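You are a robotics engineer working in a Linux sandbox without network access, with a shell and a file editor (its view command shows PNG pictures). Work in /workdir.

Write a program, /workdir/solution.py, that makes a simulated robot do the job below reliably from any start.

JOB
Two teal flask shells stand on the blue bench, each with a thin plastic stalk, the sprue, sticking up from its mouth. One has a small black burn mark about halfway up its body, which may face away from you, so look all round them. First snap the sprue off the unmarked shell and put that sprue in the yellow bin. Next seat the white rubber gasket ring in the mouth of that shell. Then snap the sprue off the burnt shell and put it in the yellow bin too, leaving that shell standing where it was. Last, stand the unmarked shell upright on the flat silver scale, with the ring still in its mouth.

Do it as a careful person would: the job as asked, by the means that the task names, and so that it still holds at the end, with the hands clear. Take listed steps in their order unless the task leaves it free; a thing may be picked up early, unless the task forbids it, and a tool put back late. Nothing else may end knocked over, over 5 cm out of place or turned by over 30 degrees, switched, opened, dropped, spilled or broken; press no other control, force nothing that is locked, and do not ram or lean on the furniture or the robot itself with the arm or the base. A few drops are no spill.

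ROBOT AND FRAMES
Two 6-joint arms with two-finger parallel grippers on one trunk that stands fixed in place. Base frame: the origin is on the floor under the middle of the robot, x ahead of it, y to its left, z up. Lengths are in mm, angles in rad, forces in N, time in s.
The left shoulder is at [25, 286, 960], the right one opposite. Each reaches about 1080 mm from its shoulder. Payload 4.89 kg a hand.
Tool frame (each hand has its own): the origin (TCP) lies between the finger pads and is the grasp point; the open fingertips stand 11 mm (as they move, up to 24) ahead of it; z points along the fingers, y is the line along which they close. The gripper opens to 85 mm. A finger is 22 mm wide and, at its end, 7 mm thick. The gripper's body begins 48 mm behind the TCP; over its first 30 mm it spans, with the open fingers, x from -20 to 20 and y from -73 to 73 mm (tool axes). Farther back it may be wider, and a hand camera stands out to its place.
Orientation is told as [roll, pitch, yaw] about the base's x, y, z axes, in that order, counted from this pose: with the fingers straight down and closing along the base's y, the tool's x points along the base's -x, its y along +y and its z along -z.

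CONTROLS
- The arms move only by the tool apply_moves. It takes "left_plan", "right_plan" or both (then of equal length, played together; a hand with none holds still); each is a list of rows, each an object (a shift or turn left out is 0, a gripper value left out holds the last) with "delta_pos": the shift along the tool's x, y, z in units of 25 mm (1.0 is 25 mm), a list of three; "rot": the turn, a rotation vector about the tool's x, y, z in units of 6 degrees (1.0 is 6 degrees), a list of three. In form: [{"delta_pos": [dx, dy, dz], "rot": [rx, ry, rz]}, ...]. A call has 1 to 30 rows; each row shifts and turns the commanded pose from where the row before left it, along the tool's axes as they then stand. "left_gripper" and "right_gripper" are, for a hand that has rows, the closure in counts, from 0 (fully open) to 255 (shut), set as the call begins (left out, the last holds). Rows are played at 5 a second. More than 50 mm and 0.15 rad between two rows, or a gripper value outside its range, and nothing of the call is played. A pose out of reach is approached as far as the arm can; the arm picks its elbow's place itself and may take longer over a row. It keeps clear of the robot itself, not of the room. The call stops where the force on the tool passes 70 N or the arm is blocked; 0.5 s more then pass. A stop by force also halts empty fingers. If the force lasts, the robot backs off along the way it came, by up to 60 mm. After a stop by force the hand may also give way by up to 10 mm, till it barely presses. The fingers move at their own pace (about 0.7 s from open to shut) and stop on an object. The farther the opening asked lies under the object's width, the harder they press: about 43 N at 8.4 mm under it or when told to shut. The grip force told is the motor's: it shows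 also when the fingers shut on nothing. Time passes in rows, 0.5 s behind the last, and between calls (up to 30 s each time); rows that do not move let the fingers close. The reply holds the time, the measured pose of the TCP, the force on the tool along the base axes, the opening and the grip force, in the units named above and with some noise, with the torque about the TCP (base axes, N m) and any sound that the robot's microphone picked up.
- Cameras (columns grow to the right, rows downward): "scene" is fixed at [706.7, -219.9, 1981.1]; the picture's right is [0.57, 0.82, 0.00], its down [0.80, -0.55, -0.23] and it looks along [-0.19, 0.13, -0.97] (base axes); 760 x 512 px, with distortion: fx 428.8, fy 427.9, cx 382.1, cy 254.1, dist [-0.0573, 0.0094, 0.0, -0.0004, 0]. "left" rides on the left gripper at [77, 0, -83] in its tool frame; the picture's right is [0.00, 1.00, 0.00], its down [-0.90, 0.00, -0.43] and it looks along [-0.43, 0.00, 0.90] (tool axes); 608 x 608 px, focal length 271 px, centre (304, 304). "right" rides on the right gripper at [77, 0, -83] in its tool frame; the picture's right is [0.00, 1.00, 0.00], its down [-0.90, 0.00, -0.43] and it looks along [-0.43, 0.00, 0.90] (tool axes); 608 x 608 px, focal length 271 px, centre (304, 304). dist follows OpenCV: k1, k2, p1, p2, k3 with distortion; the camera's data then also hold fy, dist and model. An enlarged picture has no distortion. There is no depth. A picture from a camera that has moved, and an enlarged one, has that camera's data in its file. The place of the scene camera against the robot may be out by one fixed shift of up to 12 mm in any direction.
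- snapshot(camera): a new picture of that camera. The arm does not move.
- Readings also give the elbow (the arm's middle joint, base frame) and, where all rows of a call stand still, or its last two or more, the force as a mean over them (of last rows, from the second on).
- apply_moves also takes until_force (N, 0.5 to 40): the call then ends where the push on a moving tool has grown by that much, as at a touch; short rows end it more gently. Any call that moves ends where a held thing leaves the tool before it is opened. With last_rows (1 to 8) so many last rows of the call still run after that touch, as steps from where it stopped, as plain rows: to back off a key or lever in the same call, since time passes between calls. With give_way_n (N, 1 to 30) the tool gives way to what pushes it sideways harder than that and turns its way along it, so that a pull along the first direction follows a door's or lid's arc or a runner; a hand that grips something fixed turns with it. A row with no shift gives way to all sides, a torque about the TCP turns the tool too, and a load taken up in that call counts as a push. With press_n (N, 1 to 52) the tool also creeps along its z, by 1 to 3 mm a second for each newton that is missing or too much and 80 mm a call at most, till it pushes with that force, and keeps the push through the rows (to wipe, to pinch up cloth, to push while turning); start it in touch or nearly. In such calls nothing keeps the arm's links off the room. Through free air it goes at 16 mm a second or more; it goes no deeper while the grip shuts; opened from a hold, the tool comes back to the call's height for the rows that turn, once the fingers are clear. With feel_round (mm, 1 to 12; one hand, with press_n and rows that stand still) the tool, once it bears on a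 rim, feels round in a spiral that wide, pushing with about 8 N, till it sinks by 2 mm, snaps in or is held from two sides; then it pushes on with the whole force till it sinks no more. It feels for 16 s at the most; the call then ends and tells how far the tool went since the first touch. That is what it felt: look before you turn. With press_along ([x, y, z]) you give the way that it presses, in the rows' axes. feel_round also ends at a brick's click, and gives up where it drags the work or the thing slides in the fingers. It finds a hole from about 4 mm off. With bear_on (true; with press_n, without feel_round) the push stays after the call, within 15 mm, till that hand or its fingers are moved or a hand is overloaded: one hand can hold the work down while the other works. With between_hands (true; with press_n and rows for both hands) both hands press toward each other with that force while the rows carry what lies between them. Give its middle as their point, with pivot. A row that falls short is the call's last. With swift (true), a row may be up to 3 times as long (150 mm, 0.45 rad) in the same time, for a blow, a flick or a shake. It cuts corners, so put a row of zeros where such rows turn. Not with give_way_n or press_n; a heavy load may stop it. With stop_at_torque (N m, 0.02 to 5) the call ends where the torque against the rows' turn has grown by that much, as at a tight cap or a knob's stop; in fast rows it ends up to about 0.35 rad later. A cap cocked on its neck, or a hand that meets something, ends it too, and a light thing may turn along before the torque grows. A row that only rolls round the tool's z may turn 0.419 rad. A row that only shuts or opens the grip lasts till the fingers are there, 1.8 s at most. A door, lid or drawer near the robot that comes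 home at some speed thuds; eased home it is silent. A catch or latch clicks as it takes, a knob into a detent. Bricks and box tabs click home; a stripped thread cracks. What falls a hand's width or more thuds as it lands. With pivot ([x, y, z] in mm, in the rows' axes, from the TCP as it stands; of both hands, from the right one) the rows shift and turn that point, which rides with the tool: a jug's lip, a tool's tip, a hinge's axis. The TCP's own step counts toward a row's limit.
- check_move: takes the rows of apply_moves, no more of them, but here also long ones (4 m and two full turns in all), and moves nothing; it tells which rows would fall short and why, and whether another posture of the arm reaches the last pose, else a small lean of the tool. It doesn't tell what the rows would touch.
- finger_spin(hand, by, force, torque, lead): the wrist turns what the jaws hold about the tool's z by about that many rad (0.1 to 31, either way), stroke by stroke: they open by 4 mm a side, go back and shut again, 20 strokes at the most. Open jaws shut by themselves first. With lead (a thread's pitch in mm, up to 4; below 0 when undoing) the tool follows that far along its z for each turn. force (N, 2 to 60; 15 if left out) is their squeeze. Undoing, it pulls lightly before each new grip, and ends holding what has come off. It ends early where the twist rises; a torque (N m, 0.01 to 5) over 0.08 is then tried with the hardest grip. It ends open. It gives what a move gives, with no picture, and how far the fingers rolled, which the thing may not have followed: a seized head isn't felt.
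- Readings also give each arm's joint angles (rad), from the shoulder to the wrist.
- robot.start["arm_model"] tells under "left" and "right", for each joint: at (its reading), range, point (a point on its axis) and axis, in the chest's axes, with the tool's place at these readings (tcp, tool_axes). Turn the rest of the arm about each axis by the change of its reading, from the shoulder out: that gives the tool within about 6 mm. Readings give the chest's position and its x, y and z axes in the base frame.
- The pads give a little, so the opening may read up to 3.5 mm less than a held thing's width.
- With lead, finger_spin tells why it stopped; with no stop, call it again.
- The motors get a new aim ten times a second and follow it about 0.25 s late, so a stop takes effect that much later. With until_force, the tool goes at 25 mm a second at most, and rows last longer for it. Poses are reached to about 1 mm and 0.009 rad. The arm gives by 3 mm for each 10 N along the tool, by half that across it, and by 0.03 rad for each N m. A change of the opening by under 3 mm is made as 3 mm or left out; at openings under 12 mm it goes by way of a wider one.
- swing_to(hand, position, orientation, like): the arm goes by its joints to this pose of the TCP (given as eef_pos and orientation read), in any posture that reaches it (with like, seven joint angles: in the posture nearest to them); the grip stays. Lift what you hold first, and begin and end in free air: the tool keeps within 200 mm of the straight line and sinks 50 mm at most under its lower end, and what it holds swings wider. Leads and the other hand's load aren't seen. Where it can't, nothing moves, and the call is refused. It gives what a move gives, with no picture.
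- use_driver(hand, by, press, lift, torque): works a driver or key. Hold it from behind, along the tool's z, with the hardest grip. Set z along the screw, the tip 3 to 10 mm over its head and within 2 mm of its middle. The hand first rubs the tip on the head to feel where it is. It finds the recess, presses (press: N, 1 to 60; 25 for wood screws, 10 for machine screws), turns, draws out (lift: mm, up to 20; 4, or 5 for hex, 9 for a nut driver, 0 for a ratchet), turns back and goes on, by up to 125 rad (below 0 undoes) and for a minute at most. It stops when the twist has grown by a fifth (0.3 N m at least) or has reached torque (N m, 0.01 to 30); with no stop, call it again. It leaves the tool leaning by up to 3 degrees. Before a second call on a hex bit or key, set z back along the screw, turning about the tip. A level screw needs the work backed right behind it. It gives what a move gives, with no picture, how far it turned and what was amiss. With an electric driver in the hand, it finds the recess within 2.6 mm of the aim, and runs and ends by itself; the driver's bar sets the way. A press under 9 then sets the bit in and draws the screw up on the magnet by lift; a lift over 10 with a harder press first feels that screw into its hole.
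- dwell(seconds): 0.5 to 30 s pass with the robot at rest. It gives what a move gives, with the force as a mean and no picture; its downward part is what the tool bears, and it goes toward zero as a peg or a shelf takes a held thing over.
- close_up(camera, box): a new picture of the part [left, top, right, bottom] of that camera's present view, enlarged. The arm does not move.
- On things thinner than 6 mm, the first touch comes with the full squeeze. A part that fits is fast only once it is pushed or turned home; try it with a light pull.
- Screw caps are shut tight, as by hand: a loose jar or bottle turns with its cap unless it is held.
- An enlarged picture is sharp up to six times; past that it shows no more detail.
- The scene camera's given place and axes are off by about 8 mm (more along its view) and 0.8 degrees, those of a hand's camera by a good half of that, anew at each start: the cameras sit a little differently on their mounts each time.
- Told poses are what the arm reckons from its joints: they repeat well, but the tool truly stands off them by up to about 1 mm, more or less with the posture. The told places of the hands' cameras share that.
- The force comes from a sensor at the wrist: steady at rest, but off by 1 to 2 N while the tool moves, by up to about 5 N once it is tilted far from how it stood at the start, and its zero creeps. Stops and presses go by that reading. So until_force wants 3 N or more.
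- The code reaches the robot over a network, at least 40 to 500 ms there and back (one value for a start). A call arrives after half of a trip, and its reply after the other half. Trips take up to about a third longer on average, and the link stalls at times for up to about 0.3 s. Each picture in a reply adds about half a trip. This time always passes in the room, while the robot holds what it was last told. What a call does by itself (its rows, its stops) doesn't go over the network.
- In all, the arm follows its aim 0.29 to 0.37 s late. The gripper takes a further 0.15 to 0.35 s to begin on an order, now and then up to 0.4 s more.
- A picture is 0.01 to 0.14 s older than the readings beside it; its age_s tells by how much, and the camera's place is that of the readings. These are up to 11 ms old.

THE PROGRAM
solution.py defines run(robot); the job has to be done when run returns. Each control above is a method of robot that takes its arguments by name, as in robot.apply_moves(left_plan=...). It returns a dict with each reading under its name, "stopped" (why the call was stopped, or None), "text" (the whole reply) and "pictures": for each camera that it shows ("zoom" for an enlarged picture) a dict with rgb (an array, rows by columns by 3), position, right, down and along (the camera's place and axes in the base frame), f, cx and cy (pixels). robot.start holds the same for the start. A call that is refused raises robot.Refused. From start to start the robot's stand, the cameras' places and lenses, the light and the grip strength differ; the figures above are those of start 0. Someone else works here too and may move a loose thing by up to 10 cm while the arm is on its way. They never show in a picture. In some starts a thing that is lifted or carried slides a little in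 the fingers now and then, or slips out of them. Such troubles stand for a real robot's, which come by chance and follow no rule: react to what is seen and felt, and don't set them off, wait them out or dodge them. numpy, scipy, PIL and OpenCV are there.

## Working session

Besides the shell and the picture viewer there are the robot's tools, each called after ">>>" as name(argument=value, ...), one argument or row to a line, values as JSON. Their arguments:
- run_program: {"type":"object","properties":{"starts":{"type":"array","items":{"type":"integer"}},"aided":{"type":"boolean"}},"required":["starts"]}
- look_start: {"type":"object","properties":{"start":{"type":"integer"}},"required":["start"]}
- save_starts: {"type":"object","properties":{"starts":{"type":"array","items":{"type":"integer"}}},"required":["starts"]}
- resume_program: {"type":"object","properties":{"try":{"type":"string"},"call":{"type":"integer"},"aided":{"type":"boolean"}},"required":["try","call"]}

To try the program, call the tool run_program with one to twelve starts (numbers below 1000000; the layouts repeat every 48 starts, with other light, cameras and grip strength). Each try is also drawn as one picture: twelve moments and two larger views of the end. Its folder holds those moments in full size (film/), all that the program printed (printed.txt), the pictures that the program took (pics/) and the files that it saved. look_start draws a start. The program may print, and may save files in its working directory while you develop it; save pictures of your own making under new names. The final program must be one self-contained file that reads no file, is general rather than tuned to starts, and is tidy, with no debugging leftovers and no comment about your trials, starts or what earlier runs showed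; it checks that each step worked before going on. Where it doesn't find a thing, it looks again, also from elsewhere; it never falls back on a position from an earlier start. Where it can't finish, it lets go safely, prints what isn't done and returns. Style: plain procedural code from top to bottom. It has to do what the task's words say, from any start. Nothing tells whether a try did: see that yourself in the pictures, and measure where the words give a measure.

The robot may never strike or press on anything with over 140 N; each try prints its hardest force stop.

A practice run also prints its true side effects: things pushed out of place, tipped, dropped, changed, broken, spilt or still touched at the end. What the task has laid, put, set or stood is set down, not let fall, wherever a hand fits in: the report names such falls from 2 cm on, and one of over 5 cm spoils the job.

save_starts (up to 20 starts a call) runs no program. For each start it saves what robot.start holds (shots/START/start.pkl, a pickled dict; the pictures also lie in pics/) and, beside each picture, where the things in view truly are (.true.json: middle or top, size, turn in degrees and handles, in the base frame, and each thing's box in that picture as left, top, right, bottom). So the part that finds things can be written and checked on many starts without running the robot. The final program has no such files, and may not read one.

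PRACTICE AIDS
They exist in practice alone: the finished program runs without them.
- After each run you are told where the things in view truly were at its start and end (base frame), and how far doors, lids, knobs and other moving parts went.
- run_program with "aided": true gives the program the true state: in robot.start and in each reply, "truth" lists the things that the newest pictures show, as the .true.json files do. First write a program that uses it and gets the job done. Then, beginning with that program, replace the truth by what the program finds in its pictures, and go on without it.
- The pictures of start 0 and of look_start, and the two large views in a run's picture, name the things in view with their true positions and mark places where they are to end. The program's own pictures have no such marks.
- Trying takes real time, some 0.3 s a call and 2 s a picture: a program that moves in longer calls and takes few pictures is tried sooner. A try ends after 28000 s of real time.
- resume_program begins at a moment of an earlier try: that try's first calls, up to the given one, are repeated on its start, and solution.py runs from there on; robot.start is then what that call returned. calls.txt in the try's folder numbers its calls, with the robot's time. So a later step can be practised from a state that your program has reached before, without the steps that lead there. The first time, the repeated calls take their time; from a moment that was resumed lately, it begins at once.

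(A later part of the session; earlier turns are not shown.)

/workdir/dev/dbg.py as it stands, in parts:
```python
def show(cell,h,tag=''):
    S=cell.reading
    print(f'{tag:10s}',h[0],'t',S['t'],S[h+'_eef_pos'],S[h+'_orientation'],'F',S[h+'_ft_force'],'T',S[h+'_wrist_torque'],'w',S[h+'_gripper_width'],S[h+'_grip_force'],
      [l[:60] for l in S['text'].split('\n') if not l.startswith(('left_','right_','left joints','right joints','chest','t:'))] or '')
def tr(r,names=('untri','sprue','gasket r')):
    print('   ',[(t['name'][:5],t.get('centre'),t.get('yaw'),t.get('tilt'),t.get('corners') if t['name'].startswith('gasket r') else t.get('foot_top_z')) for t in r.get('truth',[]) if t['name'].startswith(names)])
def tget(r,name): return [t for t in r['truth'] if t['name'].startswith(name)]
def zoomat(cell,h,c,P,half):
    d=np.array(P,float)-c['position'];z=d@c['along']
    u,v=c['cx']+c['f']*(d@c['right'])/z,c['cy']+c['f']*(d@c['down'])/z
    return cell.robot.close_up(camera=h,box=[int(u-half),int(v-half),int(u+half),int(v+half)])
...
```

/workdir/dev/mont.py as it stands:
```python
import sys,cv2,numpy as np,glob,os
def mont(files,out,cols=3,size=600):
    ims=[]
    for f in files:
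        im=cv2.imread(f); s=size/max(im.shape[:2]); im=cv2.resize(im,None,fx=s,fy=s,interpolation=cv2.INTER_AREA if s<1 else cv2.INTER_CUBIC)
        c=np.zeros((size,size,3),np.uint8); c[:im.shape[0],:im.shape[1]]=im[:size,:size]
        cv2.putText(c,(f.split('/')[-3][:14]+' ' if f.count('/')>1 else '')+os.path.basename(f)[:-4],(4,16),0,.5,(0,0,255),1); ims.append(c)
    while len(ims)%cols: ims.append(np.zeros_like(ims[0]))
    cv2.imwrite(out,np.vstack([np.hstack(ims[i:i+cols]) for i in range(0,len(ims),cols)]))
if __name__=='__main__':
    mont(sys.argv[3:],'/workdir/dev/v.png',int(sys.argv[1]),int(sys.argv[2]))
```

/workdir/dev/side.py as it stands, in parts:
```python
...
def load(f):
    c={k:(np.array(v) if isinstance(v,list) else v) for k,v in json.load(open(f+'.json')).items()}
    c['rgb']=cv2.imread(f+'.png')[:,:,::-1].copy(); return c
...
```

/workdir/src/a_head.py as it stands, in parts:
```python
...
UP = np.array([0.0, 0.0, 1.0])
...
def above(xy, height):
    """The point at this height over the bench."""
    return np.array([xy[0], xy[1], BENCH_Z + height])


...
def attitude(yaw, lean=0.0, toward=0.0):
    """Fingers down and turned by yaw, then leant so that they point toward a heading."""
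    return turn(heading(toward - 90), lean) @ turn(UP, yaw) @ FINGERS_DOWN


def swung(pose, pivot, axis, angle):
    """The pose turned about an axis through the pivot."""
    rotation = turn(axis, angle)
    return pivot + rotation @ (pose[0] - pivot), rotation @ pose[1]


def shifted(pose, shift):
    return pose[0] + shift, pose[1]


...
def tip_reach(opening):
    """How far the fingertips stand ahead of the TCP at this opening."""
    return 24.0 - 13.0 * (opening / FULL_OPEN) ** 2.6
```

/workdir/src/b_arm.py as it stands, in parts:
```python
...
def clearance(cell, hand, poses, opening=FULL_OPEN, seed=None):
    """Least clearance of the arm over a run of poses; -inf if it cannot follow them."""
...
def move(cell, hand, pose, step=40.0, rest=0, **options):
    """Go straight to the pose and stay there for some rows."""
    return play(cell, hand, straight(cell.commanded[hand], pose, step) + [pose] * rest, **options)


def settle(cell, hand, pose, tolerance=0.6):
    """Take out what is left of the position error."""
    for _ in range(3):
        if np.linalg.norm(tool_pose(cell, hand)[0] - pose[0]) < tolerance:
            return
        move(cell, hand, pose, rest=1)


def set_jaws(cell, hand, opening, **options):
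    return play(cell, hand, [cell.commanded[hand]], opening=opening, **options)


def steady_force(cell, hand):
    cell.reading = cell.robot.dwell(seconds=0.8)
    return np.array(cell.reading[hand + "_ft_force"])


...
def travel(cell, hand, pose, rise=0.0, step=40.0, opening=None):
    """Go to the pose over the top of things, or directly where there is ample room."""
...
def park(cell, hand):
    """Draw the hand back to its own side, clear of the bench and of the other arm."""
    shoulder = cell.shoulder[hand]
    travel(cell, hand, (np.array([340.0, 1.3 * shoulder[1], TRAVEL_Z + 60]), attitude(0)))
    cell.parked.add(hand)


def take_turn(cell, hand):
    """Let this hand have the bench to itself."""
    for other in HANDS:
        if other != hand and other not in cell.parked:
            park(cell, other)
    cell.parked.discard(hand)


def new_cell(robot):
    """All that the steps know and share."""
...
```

View /workdir/dev/v.png

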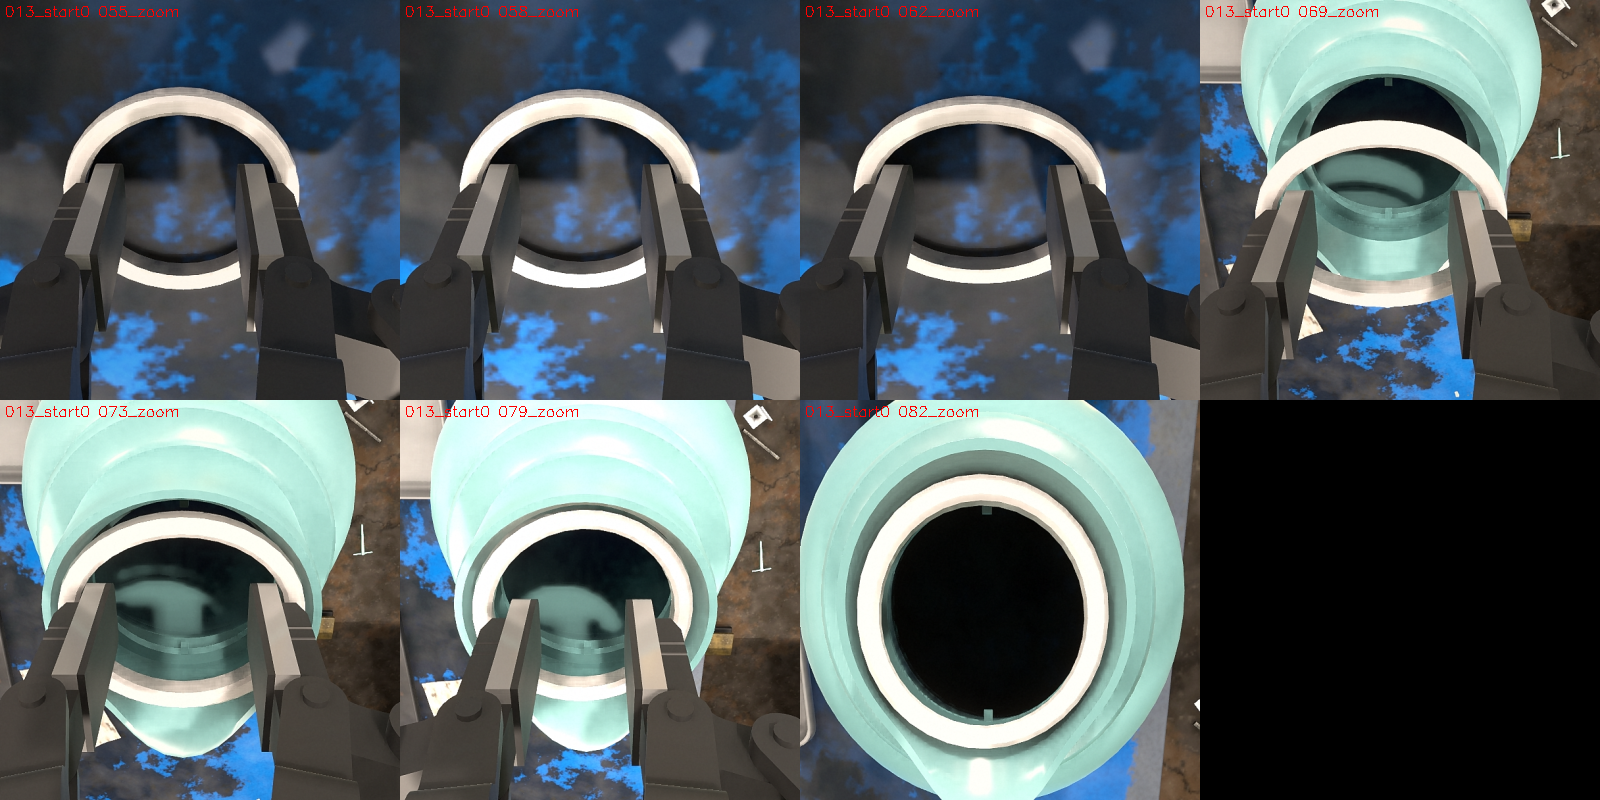

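```bash
cd /workdir && sed -n 45,70p runs/013_start0/calls.txt | cut -c1-150; cat >> dev/dbg.py <<'E'
def resumed(robot,n):
    import pickle
    s=pickle.load(open(f'/workdir/shots/{n}/start.pkl','rb'))
    r=robot.dwell(seconds=0.5); r=dict(r); r['arm_model']=s['arm_model']
    for k in ('chest position','chest axes'): r.setdefault(k,s[k])
    cell=new_cell(SimpleNamespace(start=r)); cell.robot=robot
    return cell
def ringz(r):
    t=tget(r,'gasket r'); print('      ring',t and (t[0]['centre'],[c[2] for c in t[0]['corners']],t[0]['top_z']),[x['top'] for x in tget(r,'shell')])
E
cat > dev/e10.py <<'E'
def run(robot):
    cell=resumed(robot,0); h='left'
    A=SimpleNamespace(xy=np.array([585,149.5]),spout=90,has_sprue=False); cell.shells=[A]
    for yaw in (90,0,45):
        m=(above(A.xy,347+7+22),attitude(yaw))
        move(cell,h,shifted(m,25*UP),opening=42); settle(cell,h,shifted(m,25*UP))
        move(cell,h,shifted(m,-10*UP),step=2,until_force=4); show(cell,h,'touch'); ringz(robot.snapshot(camera=h))
        p=cell.commanded[h]
        for d in ((3,6,9,12,15,18,21) if yaw==90 else (4,8,12)):
            move(cell,h,shifted(p,-d*UP),rest=2,in_touch=True); show(cell,h,f'push{d}'); ringz(robot.snapshot(camera=h))
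            if cell.reading['left_ft_force'][2]>35: break
        move(cell,h,shifted(m,25*UP),step=15);  ringz(robot.snapshot(camera=h))
    move(cell,h,(above(A.xy+[0,77],460),attitude(90))); r=robot.snapshot(camera=h); tr(r); zoomat(cell,h,r['pictures'][h],above(A.xy,347),80)
E
cat src/a_head.py src/b_arm.py dev/dbg.py dev/e10.py > solution.py
```

```text
45 86.5 s snapshot
46 86.9 s close_up
47 88.8 s apply_moves
48 89.0 s snapshot
49 89.4 s close_up
50 96.5 s apply_moves
51 98.8 s apply_moves
52 100.1 s apply_moves
53 101.3 s apply_moves
54 101.6 s snapshot
55 102.0 s close_up
56 106.1 s apply_moves
57 106.4 s snapshot
58 106.8 s close_up
59 108.2 s apply_moves
60 109.7 s apply_moves
61 110.7 s apply_moves
62 111.0 s snapshot
63 111.4 s close_up
64 113.2 s apply_moves
65 113.4 s snapshot
66 113.8 s close_up
67 118.5 s apply_moves
68 123.9 s apply_moves
69 125.5 s apply_moves
70 126.8 s apply_moves
```

>>> resume_program(
  try="013_start0",
  call=61,
  aided=true,
)

```text
start 0: the program ran to its end; ended at 166 s after 48 calls; force stops 0; side effects: none; picture: runs/014_start0/film.png
truly, at the start (base frame, mm): untrimmed flask shell middle [585.0, 126.0, 903.0], turned -90.0 degrees; sprue middle [585.0, 150.0, 1102.0], turned -90.0 degrees; sample bin middle [580.0, -100.0, 782.0], turned 0.0 degrees; gasket ring middle [650.0, 350.0, 723.0]; shell top [585.0, 150.0, 1067.0], turned -90.0 degrees; flask shell with a black burn mark middle [585.0, -374.0, 903.0], turned -90.0 degrees; sprue middle [585.0, -350.0, 1102.0], turned -90.0 degrees; bench scale middle [840.0, -240.0, 729.0], turned -90.0 degrees
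truly, at the end (base frame, mm): untrimmed flask shell middle [583.0, 130.0, 903.0], turned -90.0 degrees; sprue middle [548.0, -117.0, 727.0], turned 176.0 degrees; sample bin middle [580.0, -100.0, 782.0], turned 0.0 degrees; gasket ring middle [589.0, 142.0, 1078.0]; shell top [583.0, 154.0, 1067.0], turned -90.0 degrees; flask shell with a black burn mark middle [585.0, -374.0, 903.0], turned -90.0 degrees; sprue middle [585.0, -350.0, 1102.0], turned -90.0 degrees; bench scale middle [840.0, -240.0, 729.0], turned -90.0 degrees
truly, parts that move: stamp button of the foil press slides from 0 (shut) to 6 (open) mm: -0 at the start, -0 to -0 on the way, -0 at the end; dwell switch of the foil press turns from 0 (shut) to 90 (open) degrees: 0 at the start, 0 to 0 on the way, 0 at the end; stop button of the foil press slides from 0 (shut) to 6 (open) mm: -0 at the start, -0 to -0 on the way, -0 at the end; heat switch of the foil press turns from 0 (shut) to 90 (open) degrees: 90 at the start, 90 to 90 on the way, 90 at the end; power switch of the foil press turns from 0 (shut) to 90 (open) degrees: 90 at the start, 90 to 90 on the way, 90 at the end; bench scale tare button slides from 0 (shut) to 2 (open) mm: -0 at the start, -0 to -0 on the way, -0 at the end
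.0, 1092.0, 1090.0], 1100.0) [[585.0, 149.0, 1067.0]]
touch      l t 142.7 [585.5, 150.0, 1101.8] [-0.003, 0.0, 0.001] F [-0.8, 0.0, 1.5] T [0.06, -0.13, 0.01] w 41.6 0.1 ['stopped in row 13 (left hand): the force on the tool changed']
      ring ([586.0, 143.0, 1071.0], [1085.0, 1064.0, 1059.0, 1081.0], 1088.0) [[585.0, 148.0, 1067.0]]
push4      l t 144.5 [584.9, 149.7, 1100.6] [0.0, -0.002, 0.002] F [-0.4, 1.6, 5.2] T [0.2, -0.08, -0.01] w 41.6 0.5 
      ring ([586.0, 144.0, 1070.0], [1082.0, 1061.0, 1058.0, 1079.0], 1085.0) [[585.0, 147.0, 1067.0]]
push8      l t 146.4 [584.8, 150.4, 1098.0] [0.005, -0.002, 0.002] F [-0.8, 3.3, 10.1] T [0.33, -0.06, -0.01] w 42.0 1.7 
      ring ([586.0, 145.0, 1067.0], [1078.0, 1059.0, 1056.0, 1078.0], 1082.0) [[585.0, 148.0, 1066.0]]
push12     l t 148.3 [585.0, 150.7, 1096.0] [0.01, -0.003, 0.002] F [-0.9, 4.8, 14.8] T [0.38, -0.04, -0.03] w 42.5 2.6 
      ring ([586.0, 145.0, 1065.0], [1077.0, 1057.0, 1054.0, 1076.0], 1081.0) [[585.0, 148.0, 1065.0]]
      ring ([591.0, 140.0, 1078.0], [1090.0, 1061.0, 1066.0, 1095.0], 1104.0) [[586.0, 152.0, 1067.0]]
touch      l t 155.5 [585.0, 149.4, 1105.9] [0.002, 0.0, 0.784] F [-0.3, -0.2, 0.5] T [0.08, -0.02, -0.02] w 41.6 0.1 ['stopped in row 11 (left hand): the force on the tool changed']
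      ring ([591.0, 141.0, 1071.0], [1086.0, 1061.0, 1064.0, 1087.0], 1093.0) [[588.0, 149.0, 1068.0]]
push4      l t 157.4 [584.9, 149.2, 1103.1] [0.002, 0.0, 0.784] F [-1.6, 0.1, 2.7] T [0.03, -0.14, -0.02] w 41.6 0.0 
      ring ([592.0, 140.0, 1070.0], [1087.0, 1061.0, 1054.0, 1084.0], 1092.0) [[589.0, 149.0, 1068.0]]
push8      l t 159.2 [584.7, 150.0, 1102.3] [0.005, 0.0, 0.784] F [-2.0, 2.1, 7.4] T [-0.01, 0.03, -0.04] w 42.0 0.5 
      ring ([592.0, 140.0, 1068.0], [1086.0, 1059.0, 1055.0, 1082.0], 1092.0) [[588.0, 149.0, 1068.0]]
push12     l t 161.1 [585.1, 149.9, 1098.7] [0.009, 0.0, 0.784] F [-3.1, 1.8, 10.9] T [0.17, 0.14, 0.01] w 42.0 1.1 
      ring ([593.0, 140.0, 1065.0], [1083.0, 1055.0, 1057.0, 1083.0], 1088.0) [[588.0, 149.0, 1066.0]]
      ring ([589.0, 142.0, 1078.0], [1093.0, 1067.0, 1068.0, 1095.0], 1102.0) [[583.0, 154.0, 1067.0]]
    [('untri', [583.0, 130.0, 903.0], -90.0, 0, [720.0, 1085.0]), ('sprue', [548.0, -117.0, 727.0], 176.0, 90, [723.0, 732.0]), ('gaske', [589.0, 142.0, 1078.0], None, None, [[617.0, 143.0, 1089.0], [603.0, 166.0, 1067.0], [561.0, 143.0, 1068.0], [584.0, 116.0, 1096.0]]), ('sprue', [585.0, -350.0, 1102.0], -90.0, 0, [1062.0, 1141.0])]
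```

```bash
cd /workdir && cut -c1-220 runs/014_start0/printed.txt | head -20; python3 dev/mont.py 4 400 $(ls runs/014_start0/pics/*.png | sed -n '1,4p;6p;8p;9p;$p')
```

```text
touch      l t 120.7 [585.3, 149.9, 1103.3] [0.0, -0.001, 1.566] F [-1.4, -0.1, 0.8] T [0.02, -0.16, 0.0] w 41.6 0.0 ['stopped in row 12 (left hand): the force on the tool changed']
      ring ([585.0, 150.0, 1079.0], [1081.0, 1081.0, 1079.0, 1079.0], 1086.0) [[585.0, 149.0, 1067.0]]
push3      l t 122.6 [585.4, 149.9, 1101.3] [-0.002, -0.001, 1.566] F [-0.7, 0.0, 3.1] T [0.0, -0.11, 0.01] w 41.6 0.0 
      ring ([585.0, 150.0, 1078.0], [1077.0, 1081.0, 1077.0, 1080.0], 1086.0) [[585.0, 149.0, 1067.0]]
push6      l t 124.5 [585.2, 150.0, 1097.7] [-0.002, -0.001, 1.566] F [-0.3, -0.3, 1.7] T [-0.09, -0.1, -0.01] w 41.6 0.0 
      ring ([585.0, 150.0, 1076.0], [1072.0, 1081.0, 1071.0, 1077.0], 1086.0) [[585.0, 150.0, 1067.0]]
push9      l t 126.3 [584.8, 149.6, 1096.5] [-0.004, -0.002, 1.566] F [-1.7, -0.1, 5.3] T [-0.1, -0.16, -0.01] w 41.6 0.0 
      ring ([585.0, 150.0, 1073.0], [1071.0, 1078.0, 1071.0, 1071.0], 1085.0) [[585.0, 149.0, 1067.0]]
push12     l t 128.2 [584.9, 149.3, 1094.8] [-0.005, -0.003, 1.566] F [-1.5, -0.4, 8.0] T [0.05, -0.15, -0.01] w 41.6 0.0 
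      ring ([585.0, 150.0, 1073.0], [1070.0, 1077.0, 1071.0, 1071.0], 1085.0) [[585.0, 149.0, 1067.0]]
push15     l t 130.1 [585.7, 149.4, 1091.3] [-0.004, -0.002, 1.566] F [-0.5, 0.2, 6.9] T [0.02, -0.08, 0.01] w 42.5 0.4 
      ring ([584.0, 149.0, 1072.0], [1068.0, 1073.0, 1069.0, 1070.0], 1084.0) [[585.0, 149.0, 1067.0]]
push18     l t 132.0 [585.9, 149.4, 1087.8] [-0.002, -0.002, 1.566] F [0.2, 1.0, 5.0] T [-0.07, 0.03, 0.0] w 42.9 0.0 
      ring ([584.0, 150.0, 1071.0], [1070.0, 1073.0, 1073.0, 1069.0], 1084.0) [[585.0, 149.0, 1067.0]]
push21     l t 133.8 [585.3, 149.8, 1084.5] [0.0, 0.0, 1.573] F [-0.9, 0.9, 4.8] T [-0.1, -0.05, -0.05] w 42.9 0.0 
      ring ([585.0, 150.0, 1070.0], [1072.0, 1074.0, 1073.0, 1070.0], 1083.0) [[585.0, 149.0, 1067.0]]
      ring ([585.0, 151.0, 1093.0], [1093.0, 1092.0, 1092.0, 1090.0], 1100.0) [[585.0, 149.0, 1067.0]]
touch      l t 142.7 [585.5, 150.0, 1101.8] [-0.003, 0.0, 0.001] F [-0.8, 0.0, 1.5] T [0.06, -0.13, 0.01] w 41.6 0.1 ['stopped in row 13 (left hand): the force on the tool changed']
      ring ([586.0, 143.0, 1071.0], [1085.0, 1064.0, 1059.0, 1081.0], 1088.0) [[585.0, 148.0, 1067.0]]
push4      l t 144.5 [584.9, 149.7, 1100.6] [0.0, -0.002, 0.002] F [-0.4, 1.6, 5.2] T [0.2, -0.08, -0.01] w 41.6 0.5 
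```

View /workdir/dev/v.png

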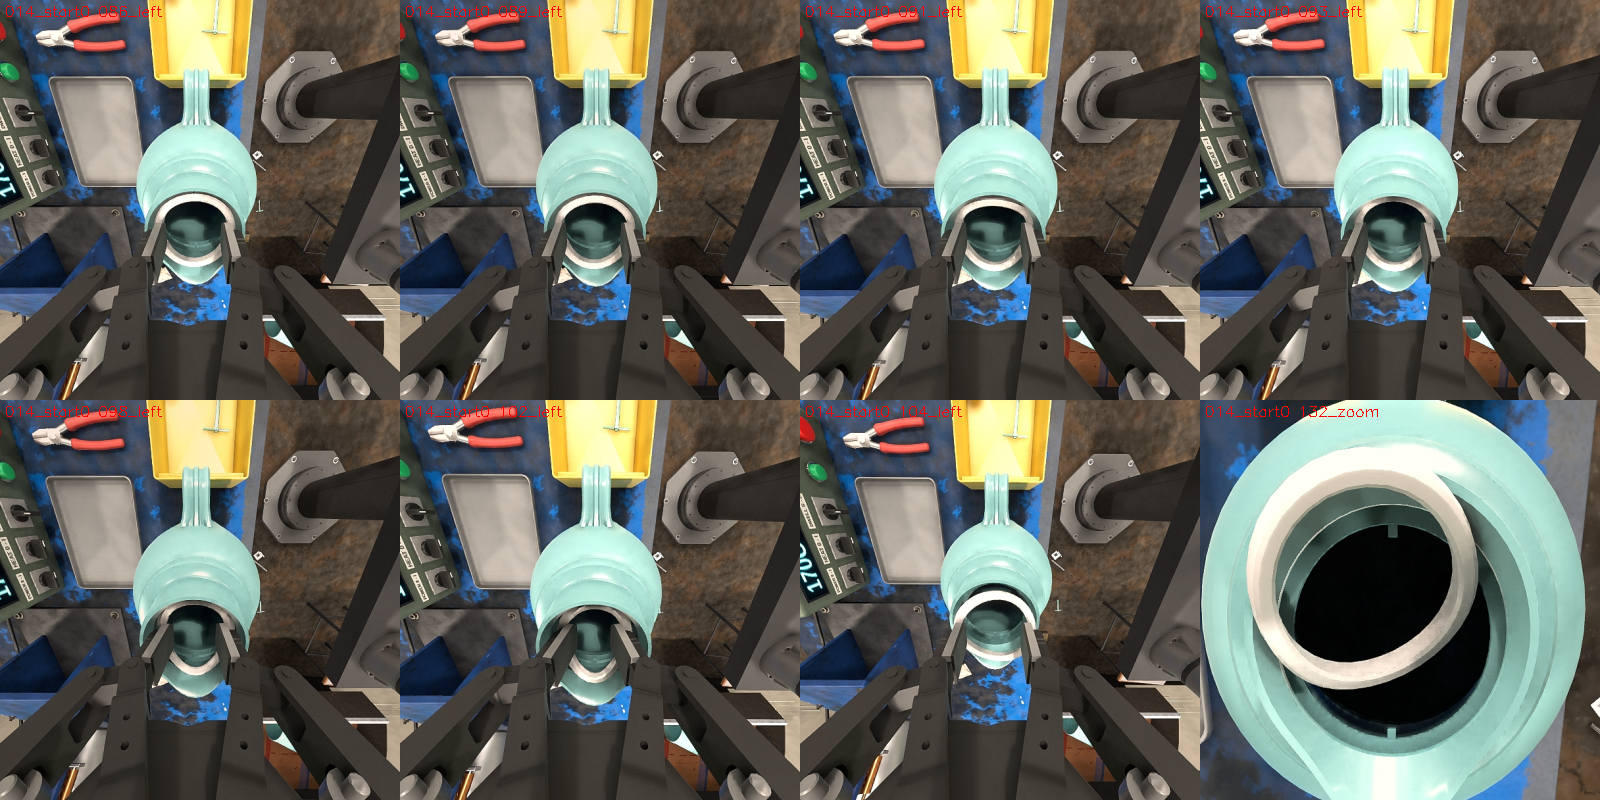

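```bash
cd /workdir && cat > dev/e10.py <<'E'
def run(robot):
    cell=resumed(robot,0); h='left'
    A=SimpleNamespace(xy=np.array([585,149.5]),spout=90,has_sprue=False); cell.shells=[A]
    W=44
    for yaw,depth in ((0,358),(90,355),(0,353),(45,353),(135,353),(90,353)):
        m=(above(A.xy,depth+tip_reach(W)),attitude(yaw)); top=(above(A.xy,392),attitude(yaw))
        move(cell,h,top,opening=W); settle(cell,h,top)
        move(cell,h,m,step=4,rest=2,in_touch=True); show(cell,h,f'press{yaw}'); ringz(robot.snapshot(camera=h))
        move(cell,h,top,step=15);  ringz(robot.snapshot(camera=h))
    move(cell,h,(above(A.xy+[0,77],460),attitude(90))); r=robot.snapshot(camera=h); zoomat(cell,h,r['pictures'][h],above(A.xy,347),80)
E
cat src/a_head.py src/b_arm.py dev/dbg.py dev/e10.py > solution.py; python3 - <<'E'
import json,glob
print({tuple(t['foot_top_z']) for f in glob.glob('/workdir/shots/*/pics/*.true.json') for t in json.load(open(f))['things'] if 'foot_top_z' in t})
E
```

```text
{(720.0, 738.0), (720.0, 845.0), (1062.0, 1141.0), (720.0, 1085.0)}
```

>>> resume_program(
  try="013_start0",
  call=61,
  aided=true,
)

```text
start 0: the program ran to its end; ended at 171 s after 45 calls; force stops 0; side effects: none; picture: runs/015_start0/film.png
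truly, at the start (base frame, mm): untrimmed flask shell middle [585.0, 126.0, 903.0], turned -90.0 degrees; sprue middle [585.0, 150.0, 1102.0], turned -90.0 degrees; sample bin middle [580.0, -100.0, 782.0], turned 0.0 degrees; gasket ring middle [650.0, 350.0, 723.0]; shell top [585.0, 150.0, 1067.0], turned -90.0 degrees; flask shell with a black burn mark middle [585.0, -374.0, 903.0], turned -90.0 degrees; sprue middle [585.0, -350.0, 1102.0], turned -90.0 degrees; bench scale middle [840.0, -240.0, 729.0], turned -90.0 degrees
truly, at the end (base frame, mm): untrimmed flask shell middle [586.0, 126.0, 903.0], turned -90.0 degrees; sprue middle [548.0, -117.0, 727.0], turned 176.0 degrees; sample bin middle [580.0, -100.0, 782.0], turned 0.0 degrees; gasket ring middle [586.0, 150.0, 1071.0]; shell top [586.0, 150.0, 1067.0], turned -90.0 degrees; flask shell with a black burn mark middle [585.0, -374.0, 903.0], turned -90.0 degrees; sprue middle [585.0, -350.0, 1102.0], turned -90.0 degrees; bench scale middle [840.0, -240.0, 729.0], turned -90.0 degrees
press0     l t 121.0 [584.9, 149.7, 1100.7] [0.009, 0.002, 0.0] F [-1.0, -0.1, 2.1] T [-0.01, -0.11, 0.01] w 44.4 0.0 
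      ring ([585.0, 150.0, 1078.0], [1081.0, 1077.0, 1081.0, 1076.0], 1086.0) [[585.0, 149.0, 1067.0]]
      ring ([585.0, 150.0, 1079.0], [1081.0, 1077.0, 1079.0, 1076.0], 1086.0) [[585.0, 149.0, 1067.0]]
press90    l t 128.3 [585.4, 149.6, 1099.0] [-0.004, -0.004, 1.567] F [-0.3, 0.4, 3.4] T [-0.01, -0.12, 0.01] w 44.9 0.1 
      ring ([585.0, 149.0, 1074.0], [1072.0, 1070.0, 1073.0, 1072.0], 1080.0) [[585.0, 149.0, 1067.0]]
      ring ([586.0, 149.0, 1074.0], [1072.0, 1073.0, 1074.0, 1072.0], 1081.0) [[586.0, 149.0, 1067.0]]
press0     l t 137.2 [585.3, 148.7, 1097.5] [-0.002, -0.005, 0.0] F [-0.6, 0.7, 6.6] T [-0.09, -0.1, 0.02] w 44.9 0.0 
      ring ([586.0, 149.0, 1073.0], [1074.0, 1072.0, 1074.0, 1072.0], 1081.0) [[586.0, 149.0, 1067.0]]
      ring ([586.0, 149.0, 1073.0], [1074.0, 1072.0, 1074.0, 1072.0], 1081.0) [[586.0, 149.0, 1067.0]]
press45    l t 147.4 [584.6, 149.7, 1097.7] [0.0, -0.005, 0.787] F [0.3, 0.0, 5.7] T [0.02, -0.02, -0.04] w 44.4 0.0 
      ring ([586.0, 149.0, 1072.0], [1073.0, 1072.0, 1073.0, 1071.0], 1078.0) [[586.0, 149.0, 1067.0]]
      ring ([586.0, 149.0, 1072.0], [1073.0, 1072.0, 1073.0, 1071.0], 1079.0) [[586.0, 150.0, 1067.0]]
press135   l t 157.6 [585.0, 149.1, 1097.4] [-0.005, -0.002, 2.362] F [0.6, -0.6, 6.0] T [-0.03, -0.07, -0.01] w 44.4 0.1 
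      ring ([586.0, 150.0, 1072.0], [1073.0, 1072.0, 1072.0, 1071.0], 1076.0) [[586.0, 150.0, 1067.0]]
      ring ([586.0, 150.0, 1072.0], [1072.0, 1072.0, 1072.0, 1071.0], 1076.0) [[586.0, 150.0, 1067.0]]
press90    l t 166.5 [584.9, 149.4, 1097.1] [0.002, -0.003, 1.573] F [-0.2, 0.2, 6.4] T [-0.01, -0.08, 0.0] w 44.9 0.0 
      ring ([586.0, 150.0, 1071.0], [1071.0, 1071.0, 1072.0, 1070.0], 1076.0) [[586.0, 150.0, 1067.0]]
      ring ([586.0, 150.0, 1071.0], [1071.0, 1071.0, 1072.0, 1070.0], 1076.0) [[586.0, 150.0, 1067.0]]
```

```bash
cd /workdir && python3 dev/mont.py 2 700 $(ls runs/015_start0/pics/*zoom.png) runs/013_start0/pics/082_zoom.png
```

```text
(no output)
```

View /workdir/dev/v.png

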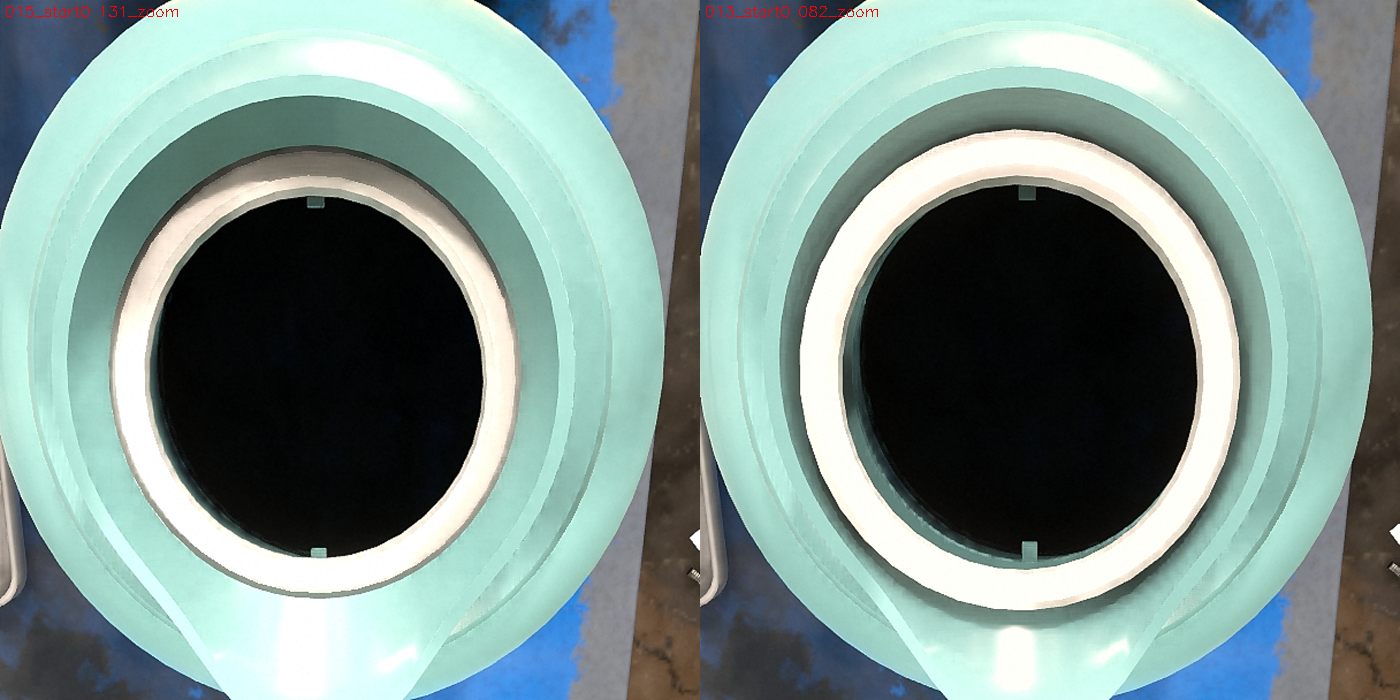

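```bash
cd /workdir && tail -2 runs/015_start0/calls.txt; cat > dev/e11.py <<'E'
def run(robot):
    cell=resumed(robot,0); h='right'
    A=SimpleNamespace(xy=np.array([586,150.]),spout=90,has_sprue=False); B=SimpleNamespace(xy=np.array([585,-350.]),spout=90,has_sprue=True); cell.shells=[A,B]
    cell.bin=SimpleNamespace(xy=np.array([580.,-100]),yaw=90); scale=np.array([840.,-240])
    cell.parked={'right'}; take_turn(cell,h)
    def st(tag):
        show(cell,h,tag); tr(robot.snapshot(camera=h),('untri','gasket r'))
    g=(above(A.xy,353),attitude(75+180,25,75))
    print(clearance(cell,h,[g]))
    travel(cell,h,shifted(g,60*UP),opening=85); settle(cell,h,shifted(g,60*UP)); st('above'); f0=steady_force(cell,h)
    move(cell,h,g,step=15); settle(cell,h,g); st('down'); set_jaws(cell,h,0,in_touch=True); st('grip')
    up=shifted(g,45*UP); move(cell,h,up,step=10); steady_force(cell,h); st('lift')
    def at(xy,turned,height): 
        p=swung(g,above(A.xy,0),UP,turned); return shifted(p,np.r_[xy-A.xy,height])
    move(cell,h,at(np.array([780,130.]),-10,45),step=20); st('out')
    move(cell,h,at(np.array([790,-60.]),-30,45),step=20); st('lane')
    move(cell,h,at(scale,-45,45),step=20); settle(cell,h,at(scale,-45,45)); st('over'); robot.snapshot(camera='scene')
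    move(cell,h,at(scale,-45,8),step=3,until_force=4); steady_force(cell,h); st('set')
    set_jaws(cell,h,85); st('open'); move(cell,h,at(scale,-45,100),step=15); st('clear'); park(cell,h)
E
cat src/a_head.py src/b_arm.py dev/dbg.py dev/e11.py > solution.py
```

```text
105 170.5 s snapshot
106 170.9 s close_up
```

>>> resume_program(
  try="015_start0",
  call=104,
  aided=true,
)

```text
start 0: the program ran to its end; ended at 229 s after 35 calls; force stops 0; side effects: none; picture: runs/016_start0/film.png
truly, at the start (base frame, mm): untrimmed flask shell middle [585.0, 126.0, 903.0], turned -90.0 degrees; sprue middle [585.0, 150.0, 1102.0], turned -90.0 degrees; sample bin middle [580.0, -100.0, 782.0], turned 0.0 degrees; gasket ring middle [650.0, 350.0, 723.0]; shell top [585.0, 150.0, 1067.0], turned -90.0 degrees; flask shell with a black burn mark middle [585.0, -374.0, 903.0], turned -90.0 degrees; sprue middle [585.0, -350.0, 1102.0], turned -90.0 degrees; bench scale middle [840.0, -240.0, 729.0], turned -90.0 degrees
truly, at the end (base frame, mm): untrimmed flask shell middle [822.0, -258.0, 921.0], turned -135.0 degrees; sprue middle [548.0, -117.0, 727.0], turned 176.0 degrees; sample bin middle [580.0, -100.0, 782.0], turned 0.0 degrees; gasket ring middle [839.0, -241.0, 1089.0]; shell top [839.0, -241.0, 1085.0], turned -135.0 degrees; flask shell with a black burn mark middle [585.0, -374.0, 903.0], turned -90.0 degrees; sprue middle [585.0, -350.0, 1102.0], turned -90.0 degrees; bench scale middle [840.0, -240.0, 729.0], turned -90.0 degrees
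truly, parts that move: heat switch of the foil press turns from 0 (shut) to 90 (open) degrees: 90 at the start, 90 to 90 on the way, 90 at the end; dwell switch of the foil press turns from 0 (shut) to 90 (open) degrees: 0 at the start, 0 to 0 on the way, 0 at the end; power switch of the foil press turns from 0 (shut) to 90 (open) degrees: 90 at the start, 90 to 90 on the way, 90 at the end; stamp button of the foil press slides from 0 (shut) to 6 (open) mm: -0 at the start, -0 to -0 on the way, -0 at the end; air valve of the foil press turns from 90 (shut) to 0 (open) degrees: 0 at the start, 0 to 0 on the way, 0 at the end; stop button of the foil press slides from 0 (shut) to 6 (open) mm: -0 at the start, -0 to -0 on the way, -0 at the end; bench scale tare button slides from 0 (shut) to 2 (open) mm: -0 at the start, -0 to -0 on the way, -0 at the end
 150.0, 1071.0], None, None, [[612.0, 165.0, 1071.0], [570.0, 176.0, 1071.0], [562.0, 130.0, 1071.0], [601.0, 123.0, 1071.0]])]
lift       r t 198.6 [586.4, 150.1, 1117.4] [0.0, 0.436, -1.835] F [-1.3, -0.8, -2.3] T [0.19, -0.16, -0.1] w 73.9 41.4 
    [('untri', [586.0, 125.0, 946.0], -90.0, 0, [764.0, 1129.0]), ('gaske', [586.0, 150.0, 1115.0], None, None, [[612.0, 165.0, 1115.0], [570.0, 176.0, 1114.0], [562.0, 130.0, 1114.0], [601.0, 123.0, 1114.0]])]
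out        r t 201.9 [780.5, 130.7, 1118.2] [0.003, 0.436, -1.998] F [-1.8, -1.0, -2.2] T [0.18, -0.24, -0.09] w 73.9 41.2 
    [('untri', [776.0, 106.0, 947.0], -99.0, 0, [764.0, 1130.0]), ('gaske', [780.0, 130.0, 1115.0], None, None, [[807.0, 146.0, 1115.0], [769.0, 159.0, 1115.0], [753.0, 115.0, 1115.0], [791.0, 101.0, 1115.0]])]
lane       r t 205.2 [789.9, -59.5, 1119.0] [0.002, 0.428, -2.353] F [-1.3, -0.3, -2.0] T [0.08, -0.18, -0.07] w 73.9 41.3 
    [('untri', [777.0, -82.0, 948.0], -120.0, 1, [764.0, 1131.0]), ('gaske', [789.0, -60.0, 1116.0], None, None, [[820.0, -59.0, 1116.0], [789.0, -29.0, 1115.0], [759.0, -65.0, 1116.0], [789.0, -91.0, 1116.0]])]
over       r t 212.3 [839.8, -240.3, 1118.1] [-0.001, 0.438, -2.618] F [-1.0, -0.2, -2.1] T [0.05, -0.16, -0.04] w 73.9 40.9 
    [('untri', [822.0, -257.0, 947.0], -135.0, 0, [764.0, 1130.0]), ('gaske', [839.0, -240.0, 1115.0], None, None, [[869.0, -248.0, 1115.0], [847.0, -211.0, 1115.0], [808.0, -238.0, 1115.0], [831.0, -270.0, 1115.0]])]
set        r t 217.8 [840.2, -239.5, 1092.1] [0.002, 0.433, -2.616] F [-1.2, -0.9, -1.9] T [0.12, -0.18, 0.01] w 73.9 41.2 
    [('untri', [822.0, -257.0, 921.0], -135.0, 0, [738.0, 1104.0]), ('gaske', [840.0, -240.0, 1089.0], None, None, [[869.0, -247.0, 1089.0], [847.0, -210.0, 1089.0], [809.0, -237.0, 1089.0], [831.0, -269.0, 1089.0]])]
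open       r t 219.5 [840.2, -239.5, 1092.3] [0.002, 0.433, -2.616] F [-1.0, -0.5, 0.5] T [0.05, -0.12, -0.01] w 85.1 0.1 
    [('untri', [822.0, -258.0, 921.0], -135.0, 0, [738.0, 1103.0]), ('gaske', [839.0, -241.0, 1089.0], None, None, [[869.0, -248.0, 1089.0], [846.0, -211.0, 1089.0], [808.0, -238.0, 1089.0], [831.0, -270.0, 1089.0]])]
clear      r t 222.0 [839.6, -240.4, 1172.0] [0.002, 0.433, -2.616] F [-0.9, -0.6, -0.1] T [0.08, -0.12, -0.02] w 85.1 0.1 
    [('untri', [822.0, -258.0, 921.0], -135.0, 0, [738.0, 1103.0]), ('gaske', [839.0, -241.0, 1089.0], None, None, [[869.0, -248.0, 1089.0], [846.0, -211.0, 1089.0], [808.0, -238.0, 1089.0], [831.0, -270.0, 1089.0]])]
```

```bash
cd /workdir && cut -c1-200 runs/016_start0/printed.txt | head -8; python3 dev/mont.py 4 400 $(ls runs/016_start0/pics/*.png | sed -n '1,2p;4,10p;12p')
```

```text
3.552028764856427
above      r t 184.9 [586.3, 149.7, 1132.8] [0.0, 0.438, -1.834] F [-1.5, -0.6, 0.7] T [0.08, -0.19, -0.09] w 85.1 0.0 
    [('untri', [586.0, 126.0, 903.0], -90.0, 0, [720.0, 1085.0]), ('gaske', [586.0, 150.0, 1071.0], None, None, [[613.0, 135.0, 1071.0], [602.0, 176.0, 1071.0], [558.0, 164.0, 1072.0], [571.0, 122.0, 
down       r t 192.3 [585.8, 150.5, 1073.3] [0.0, 0.438, -1.834] F [-1.2, -0.9, 0.4] T [0.13, -0.15, -0.09] w 85.1 0.0 
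    [('untri', [586.0, 126.0, 903.0], -90.0, 0, [720.0, 1085.0]), ('gaske', [586.0, 150.0, 1071.0], None, None, [[613.0, 135.0, 1071.0], [602.0, 176.0, 1071.0], [558.0, 164.0, 1072.0], [571.0, 122.0, 
grip       r t 194.8 [586.0, 149.9, 1073.9] [0.0, 0.436, -1.835] F [-1.8, -1.8, 2.9] T [0.15, -0.14, -0.07] w 73.9 42.1 
    [('untri', [585.0, 125.0, 903.0], -90.0, 0, [720.0, 1085.0]), ('gaske', [585.0, 150.0, 1071.0], None, None, [[612.0, 165.0, 1071.0], [570.0, 176.0, 1071.0], [562.0, 130.0, 1071.0], [601.0, 123.0, 
lift       r t 198.6 [586.4, 150.1, 1117.4] [0.0, 0.436, -1.835] F [-1.3, -0.8, -2.3] T [0.19, -0.16, -0.1] w 73.9 41.4 
```

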